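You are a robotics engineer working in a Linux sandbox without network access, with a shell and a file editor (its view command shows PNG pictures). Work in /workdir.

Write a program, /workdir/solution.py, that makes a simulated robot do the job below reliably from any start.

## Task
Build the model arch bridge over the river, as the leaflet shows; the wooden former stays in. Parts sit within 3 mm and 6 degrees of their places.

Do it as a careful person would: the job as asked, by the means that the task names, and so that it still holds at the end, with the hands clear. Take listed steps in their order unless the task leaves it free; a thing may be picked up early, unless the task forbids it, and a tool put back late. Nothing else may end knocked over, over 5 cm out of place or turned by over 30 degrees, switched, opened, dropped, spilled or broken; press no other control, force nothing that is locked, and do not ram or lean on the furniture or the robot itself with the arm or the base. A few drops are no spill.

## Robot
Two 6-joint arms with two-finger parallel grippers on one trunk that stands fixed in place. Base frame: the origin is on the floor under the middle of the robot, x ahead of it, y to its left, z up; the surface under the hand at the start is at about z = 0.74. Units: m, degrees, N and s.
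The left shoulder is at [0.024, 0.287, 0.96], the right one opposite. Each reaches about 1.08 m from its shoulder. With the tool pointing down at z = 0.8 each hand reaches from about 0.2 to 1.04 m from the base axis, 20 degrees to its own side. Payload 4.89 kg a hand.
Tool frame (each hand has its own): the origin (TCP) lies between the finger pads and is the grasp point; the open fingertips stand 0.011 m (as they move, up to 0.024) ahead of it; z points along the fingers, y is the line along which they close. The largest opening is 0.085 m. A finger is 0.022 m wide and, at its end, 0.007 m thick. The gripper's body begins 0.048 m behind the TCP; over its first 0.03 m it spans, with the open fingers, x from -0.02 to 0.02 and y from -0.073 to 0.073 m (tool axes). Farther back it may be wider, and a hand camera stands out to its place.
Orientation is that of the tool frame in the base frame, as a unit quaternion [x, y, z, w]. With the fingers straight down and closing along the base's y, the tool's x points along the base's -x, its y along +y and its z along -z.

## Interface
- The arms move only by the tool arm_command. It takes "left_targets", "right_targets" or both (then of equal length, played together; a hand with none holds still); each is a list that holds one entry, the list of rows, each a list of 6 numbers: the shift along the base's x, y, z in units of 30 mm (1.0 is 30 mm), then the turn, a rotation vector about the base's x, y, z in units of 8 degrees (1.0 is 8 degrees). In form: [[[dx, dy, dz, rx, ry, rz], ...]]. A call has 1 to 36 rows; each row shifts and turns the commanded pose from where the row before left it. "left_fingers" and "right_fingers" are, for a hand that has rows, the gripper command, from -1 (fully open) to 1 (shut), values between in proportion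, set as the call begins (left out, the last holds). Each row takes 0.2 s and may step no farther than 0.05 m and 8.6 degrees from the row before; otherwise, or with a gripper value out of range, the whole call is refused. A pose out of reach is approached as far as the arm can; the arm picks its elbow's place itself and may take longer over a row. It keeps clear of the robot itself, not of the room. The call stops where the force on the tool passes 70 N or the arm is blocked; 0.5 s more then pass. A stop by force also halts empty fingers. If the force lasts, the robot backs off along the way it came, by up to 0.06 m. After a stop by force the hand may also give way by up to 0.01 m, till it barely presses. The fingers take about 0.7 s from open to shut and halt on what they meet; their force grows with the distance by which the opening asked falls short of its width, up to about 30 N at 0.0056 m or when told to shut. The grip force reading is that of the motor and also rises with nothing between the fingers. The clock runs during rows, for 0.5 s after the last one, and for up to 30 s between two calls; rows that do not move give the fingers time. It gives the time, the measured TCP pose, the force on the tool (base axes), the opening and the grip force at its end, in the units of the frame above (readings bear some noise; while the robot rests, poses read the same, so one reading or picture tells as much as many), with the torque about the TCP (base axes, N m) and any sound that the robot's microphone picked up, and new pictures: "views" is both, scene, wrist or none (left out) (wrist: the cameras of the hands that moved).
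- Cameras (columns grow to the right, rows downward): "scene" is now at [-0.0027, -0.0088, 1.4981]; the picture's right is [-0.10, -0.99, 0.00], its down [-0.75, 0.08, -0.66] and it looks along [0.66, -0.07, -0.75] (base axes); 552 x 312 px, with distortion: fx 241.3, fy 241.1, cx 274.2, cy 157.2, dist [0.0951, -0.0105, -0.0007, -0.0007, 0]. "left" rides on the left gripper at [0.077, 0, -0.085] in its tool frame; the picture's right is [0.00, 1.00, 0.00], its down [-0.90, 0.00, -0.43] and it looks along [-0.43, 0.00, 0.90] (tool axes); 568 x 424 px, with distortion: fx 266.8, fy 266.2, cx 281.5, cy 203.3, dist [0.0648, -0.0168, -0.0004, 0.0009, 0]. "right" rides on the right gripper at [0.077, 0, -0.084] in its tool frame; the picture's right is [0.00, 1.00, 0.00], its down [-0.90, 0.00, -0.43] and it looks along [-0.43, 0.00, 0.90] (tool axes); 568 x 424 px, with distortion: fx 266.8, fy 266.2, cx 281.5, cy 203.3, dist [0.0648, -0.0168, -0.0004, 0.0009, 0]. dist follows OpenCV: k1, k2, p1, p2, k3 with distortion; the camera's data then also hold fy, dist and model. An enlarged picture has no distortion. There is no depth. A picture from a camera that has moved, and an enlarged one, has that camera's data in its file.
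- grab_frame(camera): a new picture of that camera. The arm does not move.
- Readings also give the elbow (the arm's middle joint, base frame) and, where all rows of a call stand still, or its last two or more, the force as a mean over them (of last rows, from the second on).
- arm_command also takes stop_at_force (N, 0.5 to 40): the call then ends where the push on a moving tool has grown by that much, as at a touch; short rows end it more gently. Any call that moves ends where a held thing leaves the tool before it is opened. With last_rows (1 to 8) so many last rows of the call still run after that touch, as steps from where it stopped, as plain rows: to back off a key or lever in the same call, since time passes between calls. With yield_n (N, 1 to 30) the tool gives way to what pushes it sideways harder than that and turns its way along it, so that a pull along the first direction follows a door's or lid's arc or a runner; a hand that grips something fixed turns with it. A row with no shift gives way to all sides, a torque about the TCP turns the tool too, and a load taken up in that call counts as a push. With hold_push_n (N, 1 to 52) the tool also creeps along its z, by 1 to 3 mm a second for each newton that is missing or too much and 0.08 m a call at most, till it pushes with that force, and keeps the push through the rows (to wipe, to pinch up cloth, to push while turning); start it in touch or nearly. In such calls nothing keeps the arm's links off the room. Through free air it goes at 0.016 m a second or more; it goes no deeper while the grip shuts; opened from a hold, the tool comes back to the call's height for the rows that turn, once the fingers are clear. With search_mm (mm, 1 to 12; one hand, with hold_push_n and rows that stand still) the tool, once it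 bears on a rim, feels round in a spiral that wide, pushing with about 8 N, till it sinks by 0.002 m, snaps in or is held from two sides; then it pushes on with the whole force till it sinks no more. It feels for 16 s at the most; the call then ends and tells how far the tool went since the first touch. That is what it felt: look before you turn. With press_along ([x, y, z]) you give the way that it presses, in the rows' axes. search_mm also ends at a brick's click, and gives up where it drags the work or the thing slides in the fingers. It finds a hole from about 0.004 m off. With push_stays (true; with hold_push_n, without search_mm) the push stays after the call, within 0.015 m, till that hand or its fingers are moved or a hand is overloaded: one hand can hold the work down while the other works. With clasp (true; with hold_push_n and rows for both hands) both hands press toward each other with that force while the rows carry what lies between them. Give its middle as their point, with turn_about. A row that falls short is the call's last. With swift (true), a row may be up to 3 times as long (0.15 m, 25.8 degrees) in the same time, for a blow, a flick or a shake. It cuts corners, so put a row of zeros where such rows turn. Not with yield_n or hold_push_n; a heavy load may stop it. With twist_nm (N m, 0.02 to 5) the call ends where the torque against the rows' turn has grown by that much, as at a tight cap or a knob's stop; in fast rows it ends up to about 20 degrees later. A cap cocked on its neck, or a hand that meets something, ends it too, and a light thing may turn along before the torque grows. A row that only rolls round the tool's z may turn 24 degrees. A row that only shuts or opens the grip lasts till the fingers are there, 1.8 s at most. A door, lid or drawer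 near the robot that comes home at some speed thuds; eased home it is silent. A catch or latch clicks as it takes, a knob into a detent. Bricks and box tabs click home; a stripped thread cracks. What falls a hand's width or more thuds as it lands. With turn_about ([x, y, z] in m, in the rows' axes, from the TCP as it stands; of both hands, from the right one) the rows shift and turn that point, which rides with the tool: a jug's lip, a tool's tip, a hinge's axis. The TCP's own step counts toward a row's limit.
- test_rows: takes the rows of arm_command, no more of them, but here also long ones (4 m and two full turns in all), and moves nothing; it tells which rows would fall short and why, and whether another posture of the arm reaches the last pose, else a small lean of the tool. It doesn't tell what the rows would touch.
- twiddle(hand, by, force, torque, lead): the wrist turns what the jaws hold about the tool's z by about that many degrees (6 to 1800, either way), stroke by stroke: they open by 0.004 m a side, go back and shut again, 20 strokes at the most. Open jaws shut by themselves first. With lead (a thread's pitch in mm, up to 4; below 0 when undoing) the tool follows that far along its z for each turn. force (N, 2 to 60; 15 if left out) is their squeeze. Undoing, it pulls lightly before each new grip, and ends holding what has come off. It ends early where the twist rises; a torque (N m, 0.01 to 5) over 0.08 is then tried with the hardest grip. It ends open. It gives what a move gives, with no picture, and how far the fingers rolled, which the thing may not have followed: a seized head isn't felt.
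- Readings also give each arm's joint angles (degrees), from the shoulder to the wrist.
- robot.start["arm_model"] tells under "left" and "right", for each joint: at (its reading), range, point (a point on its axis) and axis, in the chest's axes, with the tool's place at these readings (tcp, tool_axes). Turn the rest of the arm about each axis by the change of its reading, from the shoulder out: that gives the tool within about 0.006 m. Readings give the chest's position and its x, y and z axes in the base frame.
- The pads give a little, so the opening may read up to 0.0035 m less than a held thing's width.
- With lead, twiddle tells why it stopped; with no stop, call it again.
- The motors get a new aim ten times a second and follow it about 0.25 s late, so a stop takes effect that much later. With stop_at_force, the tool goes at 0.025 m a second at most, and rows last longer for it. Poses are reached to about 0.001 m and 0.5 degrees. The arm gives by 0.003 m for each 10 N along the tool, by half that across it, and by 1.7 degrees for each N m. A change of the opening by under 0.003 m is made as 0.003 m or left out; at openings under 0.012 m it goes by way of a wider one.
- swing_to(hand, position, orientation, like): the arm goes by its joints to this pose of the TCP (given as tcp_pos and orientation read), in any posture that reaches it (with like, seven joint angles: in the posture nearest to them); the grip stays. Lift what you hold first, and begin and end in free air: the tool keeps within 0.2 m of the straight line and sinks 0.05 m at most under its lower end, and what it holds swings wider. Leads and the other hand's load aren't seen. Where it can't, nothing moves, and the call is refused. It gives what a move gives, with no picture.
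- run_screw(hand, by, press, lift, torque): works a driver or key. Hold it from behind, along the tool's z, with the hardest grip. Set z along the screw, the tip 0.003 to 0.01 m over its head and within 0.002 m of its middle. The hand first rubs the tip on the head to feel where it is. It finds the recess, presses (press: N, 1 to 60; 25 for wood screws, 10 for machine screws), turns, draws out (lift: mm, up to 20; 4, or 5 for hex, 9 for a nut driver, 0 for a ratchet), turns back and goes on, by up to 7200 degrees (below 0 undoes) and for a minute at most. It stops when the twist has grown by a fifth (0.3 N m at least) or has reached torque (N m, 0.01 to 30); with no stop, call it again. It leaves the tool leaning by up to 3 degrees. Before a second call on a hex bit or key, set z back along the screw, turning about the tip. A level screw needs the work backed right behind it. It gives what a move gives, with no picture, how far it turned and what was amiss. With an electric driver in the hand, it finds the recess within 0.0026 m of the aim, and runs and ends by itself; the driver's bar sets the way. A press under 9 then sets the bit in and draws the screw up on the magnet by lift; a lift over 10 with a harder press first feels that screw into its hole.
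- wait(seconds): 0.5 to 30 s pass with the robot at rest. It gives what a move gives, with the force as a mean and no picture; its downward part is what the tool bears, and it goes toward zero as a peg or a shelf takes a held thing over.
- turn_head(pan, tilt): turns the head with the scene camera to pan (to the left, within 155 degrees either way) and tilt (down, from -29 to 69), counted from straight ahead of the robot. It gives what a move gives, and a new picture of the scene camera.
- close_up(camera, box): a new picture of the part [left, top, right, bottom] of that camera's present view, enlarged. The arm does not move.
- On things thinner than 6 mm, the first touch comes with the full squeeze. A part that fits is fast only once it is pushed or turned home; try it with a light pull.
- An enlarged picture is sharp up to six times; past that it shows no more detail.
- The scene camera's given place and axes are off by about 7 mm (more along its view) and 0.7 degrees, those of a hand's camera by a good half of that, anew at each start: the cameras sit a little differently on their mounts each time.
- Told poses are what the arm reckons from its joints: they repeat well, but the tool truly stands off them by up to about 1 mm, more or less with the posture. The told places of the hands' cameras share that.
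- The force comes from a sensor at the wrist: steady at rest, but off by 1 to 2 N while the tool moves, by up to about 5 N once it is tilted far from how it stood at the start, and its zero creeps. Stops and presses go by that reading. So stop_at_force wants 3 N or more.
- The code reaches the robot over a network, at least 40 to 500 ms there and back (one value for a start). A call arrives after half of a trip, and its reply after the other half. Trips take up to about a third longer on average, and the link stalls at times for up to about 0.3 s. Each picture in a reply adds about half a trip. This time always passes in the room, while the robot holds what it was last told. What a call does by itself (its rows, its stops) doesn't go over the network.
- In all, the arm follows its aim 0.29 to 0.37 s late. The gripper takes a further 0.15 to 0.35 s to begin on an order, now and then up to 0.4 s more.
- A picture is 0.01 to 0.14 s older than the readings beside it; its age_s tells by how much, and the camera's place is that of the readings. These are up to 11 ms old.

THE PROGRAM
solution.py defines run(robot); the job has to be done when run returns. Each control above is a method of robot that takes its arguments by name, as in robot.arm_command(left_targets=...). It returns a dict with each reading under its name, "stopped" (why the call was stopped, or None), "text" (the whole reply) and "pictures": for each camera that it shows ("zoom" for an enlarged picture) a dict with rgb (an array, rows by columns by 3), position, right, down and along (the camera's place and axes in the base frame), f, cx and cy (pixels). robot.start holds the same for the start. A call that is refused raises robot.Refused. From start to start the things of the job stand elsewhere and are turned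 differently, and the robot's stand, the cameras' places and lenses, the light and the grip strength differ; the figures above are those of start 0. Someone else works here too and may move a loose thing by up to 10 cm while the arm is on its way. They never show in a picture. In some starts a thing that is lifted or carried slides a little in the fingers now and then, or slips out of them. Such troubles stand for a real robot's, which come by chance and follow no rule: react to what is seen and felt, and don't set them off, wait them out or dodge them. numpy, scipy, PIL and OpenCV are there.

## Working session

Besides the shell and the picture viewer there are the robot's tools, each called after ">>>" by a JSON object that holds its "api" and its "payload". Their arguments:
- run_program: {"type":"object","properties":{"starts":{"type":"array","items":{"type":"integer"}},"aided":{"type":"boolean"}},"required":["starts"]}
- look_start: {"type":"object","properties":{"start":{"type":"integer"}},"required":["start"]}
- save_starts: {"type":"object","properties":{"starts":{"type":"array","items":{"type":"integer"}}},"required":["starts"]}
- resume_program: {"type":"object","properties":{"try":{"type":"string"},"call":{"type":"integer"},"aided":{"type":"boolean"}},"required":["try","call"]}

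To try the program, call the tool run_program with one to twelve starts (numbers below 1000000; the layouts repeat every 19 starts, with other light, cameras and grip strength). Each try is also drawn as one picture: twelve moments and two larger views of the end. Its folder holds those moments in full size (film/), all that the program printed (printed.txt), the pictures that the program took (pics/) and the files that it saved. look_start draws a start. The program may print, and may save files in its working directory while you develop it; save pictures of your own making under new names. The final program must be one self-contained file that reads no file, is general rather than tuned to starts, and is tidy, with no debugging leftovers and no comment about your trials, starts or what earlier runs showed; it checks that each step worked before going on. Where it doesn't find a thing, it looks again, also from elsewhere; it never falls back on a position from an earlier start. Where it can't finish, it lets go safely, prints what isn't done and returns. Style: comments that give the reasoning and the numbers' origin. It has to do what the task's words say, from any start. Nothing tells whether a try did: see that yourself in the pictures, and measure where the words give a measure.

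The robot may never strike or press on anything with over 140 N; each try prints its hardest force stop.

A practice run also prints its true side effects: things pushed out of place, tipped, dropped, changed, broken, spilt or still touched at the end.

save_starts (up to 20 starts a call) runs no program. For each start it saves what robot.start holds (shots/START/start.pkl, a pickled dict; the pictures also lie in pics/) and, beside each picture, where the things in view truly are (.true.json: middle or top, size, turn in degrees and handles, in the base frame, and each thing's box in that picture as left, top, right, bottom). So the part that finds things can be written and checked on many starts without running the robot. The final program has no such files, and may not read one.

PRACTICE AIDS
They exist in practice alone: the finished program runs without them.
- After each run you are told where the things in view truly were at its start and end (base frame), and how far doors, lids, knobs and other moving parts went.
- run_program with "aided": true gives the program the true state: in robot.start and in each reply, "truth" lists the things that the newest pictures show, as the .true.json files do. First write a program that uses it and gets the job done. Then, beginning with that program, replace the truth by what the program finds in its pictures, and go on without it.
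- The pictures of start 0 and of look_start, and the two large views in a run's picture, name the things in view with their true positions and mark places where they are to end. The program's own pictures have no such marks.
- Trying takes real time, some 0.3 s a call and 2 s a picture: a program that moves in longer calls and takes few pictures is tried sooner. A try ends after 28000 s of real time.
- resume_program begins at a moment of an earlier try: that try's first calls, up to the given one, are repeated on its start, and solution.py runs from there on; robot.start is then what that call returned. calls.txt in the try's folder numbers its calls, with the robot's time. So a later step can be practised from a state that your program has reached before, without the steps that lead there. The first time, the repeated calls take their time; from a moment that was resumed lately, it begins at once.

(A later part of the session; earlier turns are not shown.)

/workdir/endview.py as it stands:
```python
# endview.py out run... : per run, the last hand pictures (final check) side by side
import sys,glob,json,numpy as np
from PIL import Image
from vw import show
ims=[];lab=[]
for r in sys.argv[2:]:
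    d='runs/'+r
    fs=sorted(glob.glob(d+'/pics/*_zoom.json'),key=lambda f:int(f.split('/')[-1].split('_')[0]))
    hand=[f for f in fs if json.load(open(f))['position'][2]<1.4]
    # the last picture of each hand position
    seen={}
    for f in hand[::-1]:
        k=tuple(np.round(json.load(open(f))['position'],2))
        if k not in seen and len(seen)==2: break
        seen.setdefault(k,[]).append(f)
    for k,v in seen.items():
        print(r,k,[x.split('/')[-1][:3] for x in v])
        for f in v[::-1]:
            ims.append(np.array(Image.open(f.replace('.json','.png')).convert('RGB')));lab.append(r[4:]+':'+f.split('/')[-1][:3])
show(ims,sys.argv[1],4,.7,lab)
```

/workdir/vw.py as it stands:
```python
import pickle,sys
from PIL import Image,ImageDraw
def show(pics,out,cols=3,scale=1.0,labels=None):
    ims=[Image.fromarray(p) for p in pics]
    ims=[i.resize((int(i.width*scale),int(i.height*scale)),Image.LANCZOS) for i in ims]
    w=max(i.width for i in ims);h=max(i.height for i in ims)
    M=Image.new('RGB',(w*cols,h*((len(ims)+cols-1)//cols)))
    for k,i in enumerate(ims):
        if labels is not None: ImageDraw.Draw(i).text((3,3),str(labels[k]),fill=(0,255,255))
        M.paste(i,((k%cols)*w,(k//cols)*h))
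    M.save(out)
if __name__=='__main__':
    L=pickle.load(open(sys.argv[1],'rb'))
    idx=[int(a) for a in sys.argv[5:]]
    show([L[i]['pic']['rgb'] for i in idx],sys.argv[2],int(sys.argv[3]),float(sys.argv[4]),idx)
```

>>> {"api": "run_program", "payload": {"starts": [125,126,127,128,129,130]}}

```text
start 125: the program ran to its end; ended at 1107 s after 418 calls; force stops 0; side effects: none; picture: runs/044_start125/film.png
truly, at the start (base frame, m): brick abutment middle [0.619, 0.187, 0.765], turned 156.0 degrees; curved brick spandrel middle [0.706, 0.177, 0.763], turned 83.0 degrees; brick abutment middle [0.677, -0.243, 0.765], turned -97.0 degrees; curved brick spandrel middle [0.448, -0.022, 0.763], turned -29.0 degrees; wooden arch former middle [0.801, 0.175, 0.77], turned -80.0 degrees; brick arch segment middle [0.585, 0.053, 0.749], turned 83.0 degrees; brick arch segment middle [0.53, -0.289, 0.749], turned 117.0 degrees; brick arch segment middle [0.524, 0.12, 0.749], turned 54.0 degrees; brick arch segment middle [0.604, -0.203, 0.749], turned 35.0 degrees; keystone middle [0.533, -0.084, 0.749], turned 1.0 degrees; road deck middle [0.83, -0.01, 0.746], turned -85.0 degrees; parapet wall middle [0.778, 0.267, 0.751], turned 10.0 degrees; parapet wall middle [0.756, -0.326, 0.751], turned 166.0 degrees; model poplar tree middle [0.593, -0.102, 0.791], turned 108.0 degrees; model poplar tree middle [0.719, -0.157, 0.791], turned -154.0 degrees; plastered partition middle [0.611, -0.433, 0.79], turned -90.0 degrees
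truly, at the end (base frame, m): brick abutment middle [0.706, 0.05, 0.773], turned 90.0 degrees; curved brick spandrel middle [0.706, 0.038, 0.815], turned 90.0 degrees; brick abutment middle [0.706, -0.11, 0.773], turned -90.0 degrees; curved brick spandrel middle [0.706, -0.099, 0.815], turned -90.0 degrees; wooden arch former middle [0.706, -0.03, 0.78], turned -90.0 degrees; brick arch segment middle [0.705, -0.078, 0.797], turned 90.0 degrees; brick arch segment middle [0.706, -0.003, 0.813], turned 90.0 degrees; brick arch segment middle [0.706, 0.018, 0.797], turned 90.0 degrees; brick arch segment middle [0.706, -0.057, 0.813], turned 90.0 degrees; keystone middle [0.705, -0.03, 0.819], turned 90.0 degrees; road deck middle [0.706, -0.03, 0.834], turned 90.0 degrees; parapet wall middle [0.726, -0.029, 0.846], turned -90.0 degrees; parapet wall middle [0.687, -0.03, 0.846], turned -90.0 degrees; model poplar tree middle [0.759, -0.122, 0.795], turned -102.0 degrees; model poplar tree middle [0.759, 0.061, 0.795], turned 56.0 degrees; door panel middle [0.611, -0.523, 0.775], turned -90.0 degrees
Setback: the abutment is no longer in the fingers.
Setback: the abutment is no longer in the fingers.

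start 126: the program ran to its end; ended at 1691 s after 627 calls; force stops 0; side effects: none; picture: runs/044_start126/film.png
truly, at the start (base frame, m): brick abutment middle [0.722, 0.298, 0.765], turned -147.0 degrees; curved brick spandrel middle [0.618, 0.275, 0.763], turned 120.0 degrees; brick abutment middle [0.732, -0.187, 0.765], turned -104.0 degrees; curved brick spandrel middle [0.8, -0.145, 0.763], turned 91.0 degrees; wooden arch former middle [0.906, 0.26, 0.77], turned 91.0 degrees; brick arch segment middle [0.629, 0.11, 0.749], turned -138.0 degrees; brick arch segment middle [0.553, -0.176, 0.749], turned 50.0 degrees; brick arch segment middle [0.844, 0.272, 0.749], turned -168.0 degrees; brick arch segment middle [0.621, -0.017, 0.749], turned 62.0 degrees; keystone middle [0.696, -0.075, 0.749], turned 100.0 degrees; road deck middle [0.941, 0.07, 0.746], turned -90.0 degrees; parapet wall middle [0.72, 0.104, 0.751], turned 88.0 degrees; parapet wall middle [0.886, 0.059, 0.751], turned -90.0 degrees; model poplar tree middle [0.924, -0.157, 0.791], turned 136.0 degrees; model poplar tree middle [0.577, -0.086, 0.791], turned -1.0 degrees; plastered partition middle [0.711, -0.333, 0.79], turned -90.0 degrees
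truly, at the end (base frame, m): brick abutment middle [0.806, -0.01, 0.773], turned -90.0 degrees; curved brick spandrel middle [0.806, 0.139, 0.815], turned 90.0 degrees; brick abutment middle [0.806, 0.15, 0.773], turned 90.0 degrees; curved brick spandrel middle [0.806, 0.002, 0.815], turned -90.0 degrees; wooden arch former middle [0.806, 0.07, 0.78], turned -90.0 degrees; brick arch segment middle [0.806, 0.043, 0.813], turned 90.0 degrees; brick arch segment middle [0.806, 0.118, 0.797], turned 90.0 degrees; brick arch segment middle [0.806, 0.097, 0.813], turned 90.0 degrees; brick arch segment middle [0.806, 0.022, 0.797], turned 90.0 degrees; keystone middle [0.806, 0.07, 0.819], turned -90.0 degrees; road deck middle [0.806, 0.07, 0.834], turned -90.0 degrees; parapet wall middle [0.826, 0.07, 0.846], turned -90.0 degrees; parapet wall middle [0.786, 0.07, 0.846], turned 90.0 degrees; model poplar tree middle [0.859, -0.022, 0.795], turned 115.0 degrees; model poplar tree middle [0.859, 0.161, 0.795], turned 10.0 degrees
Setback: the arch segment is no longer in the fingers.
Setback: the spandrel is no longer in the fingers.
Setback: the tree is no longer in the fingers.

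start 127: the program ran to its end; ended at 1041 s after 378 calls; force stops 0; side effects: none; picture: runs/044_start127/film.png
truly, at the start (base frame, m): brick abutment middle [0.628, 0.183, 0.765], turned -2.0 degrees; curved brick spandrel middle [0.783, 0.098, 0.763], turned 7.0 degrees; brick abutment middle [0.604, -0.248, 0.765], turned -152.0 degrees; curved brick spandrel middle [0.786, -0.3, 0.763], turned 167.0 degrees; wooden arch former middle [0.575, 0.046, 0.77], turned 82.0 degrees; brick arch segment middle [0.685, 0.053, 0.749], turned -64.0 degrees; brick arch segment middle [0.558, -0.118, 0.749], turned -80.0 degrees; brick arch segment middle [0.629, -0.171, 0.749], turned -69.0 degrees; brick arch segment middle [0.663, -0.085, 0.749], turned -40.0 degrees; keystone middle [0.914, 0.137, 0.749], turned -166.0 degrees; road deck middle [0.933, -0.029, 0.746], turned 104.0 degrees; parapet wall middle [0.893, 0.205, 0.751], turned 12.0 degrees; parapet wall middle [0.791, -0.387, 0.751], turned 175.0 degrees; model poplar tree middle [0.687, -0.336, 0.791], turned -42.0 degrees; model poplar tree middle [0.913, -0.206, 0.791], turned -123.0 degrees; plastered partition middle [0.711, -0.483, 0.79], turned -90.0 degrees
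truly, at the end (base frame, m): brick abutment middle [0.806, -0.16, 0.773], turned -90.0 degrees; curved brick spandrel middle [0.806, -0.012, 0.815], turned 90.0 degrees; brick abutment middle [0.806, 0.0, 0.773], turned 90.0 degrees; curved brick spandrel middle [0.806, -0.148, 0.815], turned -90.0 degrees; wooden arch former middle [0.806, -0.08, 0.78], turned 90.0 degrees; brick arch segment middle [0.806, -0.107, 0.813], turned 90.0 degrees; brick arch segment middle [0.806, -0.032, 0.797], turned 90.0 degrees; brick arch segment middle [0.806, -0.053, 0.813], turned -90.0 degrees; brick arch segment middle [0.805, -0.128, 0.797], turned 90.0 degrees; keystone middle [0.806, -0.08, 0.819], turned 90.0 degrees; road deck middle [0.805, -0.08, 0.834], turned 90.0 degrees; parapet wall middle [0.825, -0.08, 0.846], turned -90.0 degrees; parapet wall middle [0.785, -0.08, 0.846], turned 90.0 degrees; model poplar tree middle [0.859, 0.012, 0.795], turned -65.0 degrees; door panel middle [0.711, -0.573, 0.775], turned -90.0 degrees; plastered partition middle [0.711, -0.483, 0.79], turned -90.0 degrees
Setback: the abutment isn't where it was thought to be.

start 128: the program ran to its end; ended at 1303 s after 440 calls; force stops 0; side effects: none; picture: runs/044_start128/film.png
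truly, at the start (base frame, m): brick abutment middle [0.853, 0.138, 0.765], turned 15.0 degrees; curved brick spandrel middle [0.601, 0.088, 0.763], turned 1.0 degrees; brick abutment middle [0.576, -0.257, 0.765], turned 162.0 degrees; curved brick spandrel middle [0.876, -0.306, 0.763], turned -92.0 degrees; wooden arch former middle [0.968, 0.115, 0.77], turned -127.0 degrees; brick arch segment middle [0.748, 0.045, 0.749], turned -111.0 degrees; brick arch segment middle [0.75, -0.042, 0.749], turned 22.0 degrees; brick arch segment middle [0.674, -0.044, 0.749], turned 24.0 degrees; brick arch segment middle [0.57, -0.163, 0.749], turned -8.0 degrees; keystone middle [1.0, -0.319, 0.749], turned 120.0 degrees; road deck middle [0.999, -0.11, 0.746], turned -91.0 degrees; parapet wall middle [0.863, 0.218, 0.751], turned -8.0 degrees; parapet wall middle [0.862, -0.384, 0.751], turned -7.0 degrees; model poplar tree middle [0.746, -0.146, 0.791], turned 136.0 degrees; model poplar tree middle [0.678, -0.124, 0.791], turned -91.0 degrees; plastered partition middle [0.761, -0.483, 0.79], turned -90.0 degrees
truly, at the end (base frame, m): brick abutment middle [0.856, 0.0, 0.773], turned 90.0 degrees; curved brick spandrel middle [0.856, -0.148, 0.815], turned -90.0 degrees; brick abutment middle [0.856, -0.16, 0.773], turned -90.0 degrees; curved brick spandrel middle [0.856, -0.012, 0.815], turned 90.0 degrees; wooden arch former middle [0.856, -0.08, 0.78], turned -90.0 degrees; brick arch segment middle [0.856, -0.129, 0.797], turned 90.0 degrees; brick arch segment middle [0.856, -0.053, 0.813], turned 90.0 degrees; brick arch segment middle [0.856, -0.107, 0.813], turned 90.0 degrees; brick arch segment middle [0.856, -0.032, 0.797], turned 90.0 degrees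; keystone middle [0.857, -0.08, 0.819], turned -90.0 degrees; road deck middle [0.856, -0.08, 0.834], turned -90.0 degrees; parapet wall middle [0.876, -0.08, 0.846], turned 90.0 degrees; parapet wall middle [0.836, -0.08, 0.846], turned -90.0 degrees; model poplar tree middle [0.91, -0.172, 0.795], turned 117.0 degrees; model poplar tree middle [0.909, 0.011, 0.795], turned -76.0 degrees
Setback: the abutment isn't where it was thought to be.

start 129: the program ran to its end; ended at 837 s after 347 calls; force stops 0; side effects: none; picture: runs/044_start129/film.png
truly, at the start (base frame, m): brick abutment middle [0.634, 0.303, 0.765], turned 178.0 degrees; curved brick spandrel middle [0.85, 0.257, 0.763], turned 64.0 degrees; brick abutment middle [0.725, -0.27, 0.765], turned -136.0 degrees; curved brick spandrel middle [0.54, -0.305, 0.763], turned 52.0 degrees; wooden arch former middle [0.779, 0.229, 0.77], turned -90.0 degrees; brick arch segment middle [0.634, 0.235, 0.749], turned -41.0 degrees; brick arch segment middle [0.655, -0.154, 0.749], turned 64.0 degrees; brick arch segment middle [0.719, 0.238, 0.749], turned 158.0 degrees; brick arch segment middle [0.609, 0.142, 0.749], turned 92.0 degrees; keystone middle [0.53, 0.058, 0.749], turned 79.0 degrees; road deck middle [0.842, -0.066, 0.746], turned -89.0 degrees; parapet wall middle [0.512, 0.211, 0.751], turned 69.0 degrees; parapet wall middle [0.554, -0.132, 0.751], turned -99.0 degrees; model poplar tree middle [0.8, -0.313, 0.791], turned 173.0 degrees; model poplar tree middle [0.727, -0.17, 0.791], turned 53.0 degrees; plastered partition middle [0.611, -0.383, 0.79], turned -90.0 degrees
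truly, at the end (base frame, m): brick abutment middle [0.705, 0.1, 0.773], turned 90.0 degrees; curved brick spandrel middle [0.706, 0.088, 0.815], turned 90.0 degrees; brick abutment middle [0.706, -0.06, 0.773], turned -90.0 degrees; curved brick spandrel middle [0.706, -0.049, 0.815], turned -90.0 degrees; wooden arch former middle [0.706, 0.02, 0.78], turned -90.0 degrees; brick arch segment middle [0.706, -0.007, 0.813], turned -90.0 degrees; brick arch segment middle [0.706, 0.047, 0.813], turned 90.0 degrees; brick arch segment middle [0.706, 0.068, 0.797], turned -90.0 degrees; brick arch segment middle [0.707, -0.028, 0.797], turned 90.0 degrees; keystone middle [0.706, 0.019, 0.819], turned 90.0 degrees; road deck middle [0.707, 0.02, 0.834], turned -90.0 degrees; parapet wall middle [0.727, 0.021, 0.846], turned 90.0 degrees; parapet wall middle [0.687, 0.02, 0.846], turned -90.0 degrees; model poplar tree middle [0.759, -0.072, 0.795], turned -37.0 degrees; model poplar tree middle [0.76, 0.112, 0.795], turned -129.0 degrees; door panel middle [0.611, -0.473, 0.775], turned -90.0 degrees
Setback: the arch segment lies a little elsewhere.

start 130: the program ran to its end; ended at 915 s after 350 calls; force stops 0; side effects: none; picture: runs/044_start130/film.png
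truly, at the start (base frame, m): brick abutment middle [0.469, 0.076, 0.765], turned 25.0 degrees; curved brick spandrel middle [0.585, 0.107, 0.763], turned 149.0 degrees; brick abutment middle [0.522, -0.244, 0.765], turned 172.0 degrees; curved brick spandrel middle [0.71, -0.239, 0.763], turned 91.0 degrees; wooden arch former middle [0.758, 0.171, 0.77], turned -56.0 degrees; brick arch segment middle [0.511, -0.115, 0.749], turned 134.0 degrees; brick arch segment middle [0.591, -0.291, 0.749], turned -15.0 degrees; brick arch segment middle [0.59, 0.001, 0.749], turned 8.0 degrees; brick arch segment middle [0.903, -0.271, 0.749], turned 52.0 degrees; keystone middle [0.592, -0.101, 0.749], turned 160.0 degrees; road deck middle [0.841, -0.02, 0.746], turned -86.0 degrees; parapet wall middle [0.705, 0.264, 0.751], turned -12.0 degrees; parapet wall middle [0.731, -0.324, 0.751], turned 0.0 degrees; model poplar tree middle [0.726, -0.362, 0.791], turned -38.0 degrees; model poplar tree middle [0.614, -0.191, 0.791], turned -147.0 degrees; plastered partition middle [0.611, -0.433, 0.79], turned -90.0 degrees
truly, at the end (base frame, m): brick abutment middle [0.706, 0.05, 0.773], turned 90.0 degrees; curved brick spandrel middle [0.706, -0.098, 0.815], turned -90.0 degrees; brick abutment middle [0.706, -0.11, 0.773], turned -90.0 degrees; curved brick spandrel middle [0.706, 0.038, 0.815], turned 90.0 degrees; wooden arch former middle [0.706, -0.03, 0.78], turned 90.0 degrees; brick arch segment middle [0.706, -0.057, 0.813], turned 90.0 degrees; brick arch segment middle [0.706, -0.078, 0.797], turned -90.0 degrees; brick arch segment middle [0.706, 0.018, 0.797], turned 90.0 degrees; brick arch segment middle [0.706, -0.003, 0.813], turned 90.0 degrees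; keystone middle [0.707, -0.03, 0.819], turned -90.0 degrees; road deck middle [0.707, -0.03, 0.834], turned 90.0 degrees; parapet wall middle [0.727, -0.03, 0.846], turned -90.0 degrees; parapet wall middle [0.687, -0.03, 0.846], turned -90.0 degrees; model poplar tree middle [0.76, -0.122, 0.795], turned -14.0 degrees; door panel middle [0.611, -0.523, 0.775], turned -90.0 degrees; plastered partition middle [0.611, -0.433, 0.79], turned -90.0 degrees
```

```bash
cd /workdir; python3 endview.py v/o.png 043_start121 044_start127 044_start130; cat runs/04[2-4]_*/printed.txt | sort | uniq -c; for d in runs/04[2-4]_*; do echo -n "$(grep -c 'no longer' $d/printed.txt) "; done; cmp solution.py v/final_042.py && echo same
```

```text
043_start121 (np.float64(0.77), np.float64(0.12), np.float64(1.08)) ['449', '448', '447', '446']
043_start121 (np.float64(0.82), np.float64(-0.16), np.float64(1.1)) ['443', '442', '441', '440']
044_start127 (np.float64(0.77), np.float64(0.07), np.float64(1.08)) ['420', '419', '418', '417']
044_start127 (np.float64(0.82), np.float64(-0.2), np.float64(1.1)) ['411', '410', '409', '408']
044_start130 (np.float64(0.72), np.float64(0.09), np.float64(1.1)) ['392', '391', '390', '389']
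044_start130 (np.float64(0.72), np.float64(-0.16), np.float64(1.1)) ['386', '385', '384', '383']
      4 Setback: the abutment is no longer in the fingers.
      2 Setback: the abutment isn't where it was thought to be.
      1 Setback: the abutment lies a little elsewhere.
      1 Setback: the arch segment doesn't look right in its seat.
      2 Setback: the arch segment is no longer in the fingers.
      2 Setback: the arch segment isn't where it was thought to be.
      1 Setback: the arch segment lies a little elsewhere.
      3 Setback: the deck is no longer in the fingers.
      1 Setback: the former is no longer in the fingers.
      2 Setback: the keystone is no longer in the fingers.
      2 Setback: the parapet is no longer in the fingers.
      1 Setback: the parapet lies a little elsewhere.
      3 Setback: the spandrel is no longer in the fingers.
      1 Setback: the spandrel lies a little elsewhere.
      1 Setback: the tree is no longer in the fingers.
2 0 0 0 0 0 0 0 2 2 0 0 3 4 2 3 0 0 0 0 same
```

View /workdir/v/o.png

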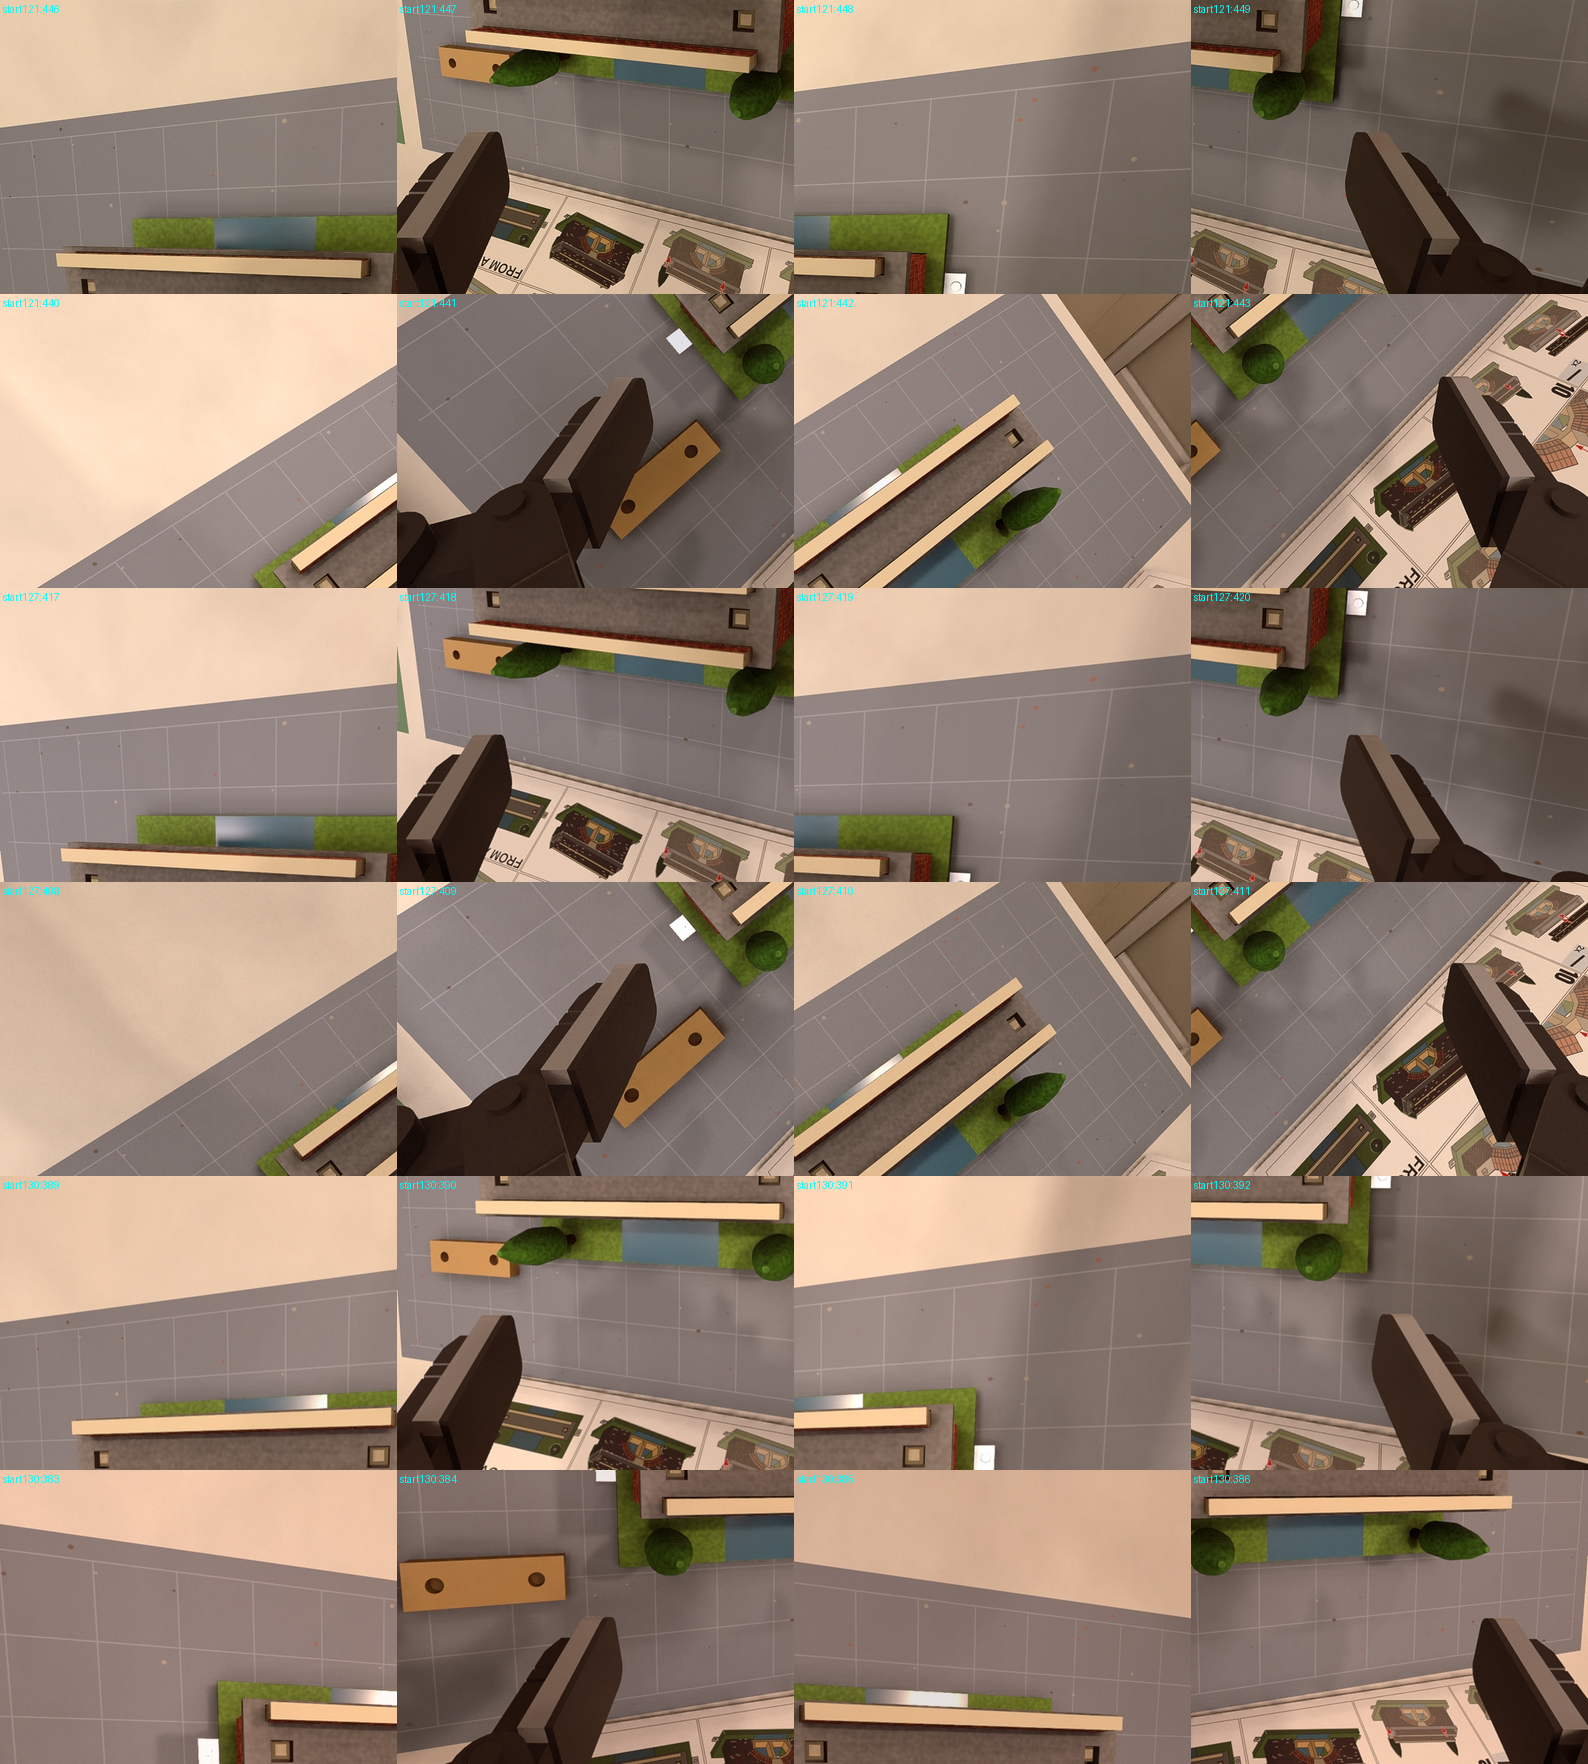

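```bash
cd /workdir; grep -n -i -E "open\(|pickle|truth|#dev|note\(|\btrial|start [0-9]|earlier|debug|TODO" solution.py; python3 -m py_compile solution.py && echo compiles; cmp solution.py v/final_042.py && echo "same file as tested"
```

```text
518:    def misses(trial):
521:             * edges.across).sum(1) for (view, camera, thing), edges in zip(arrange(trial), found) if edges])
1369:            if len(ahead):  # the shut fingers are 28 mm thick, and start 6 mm clear
compiles
same file as tested
```

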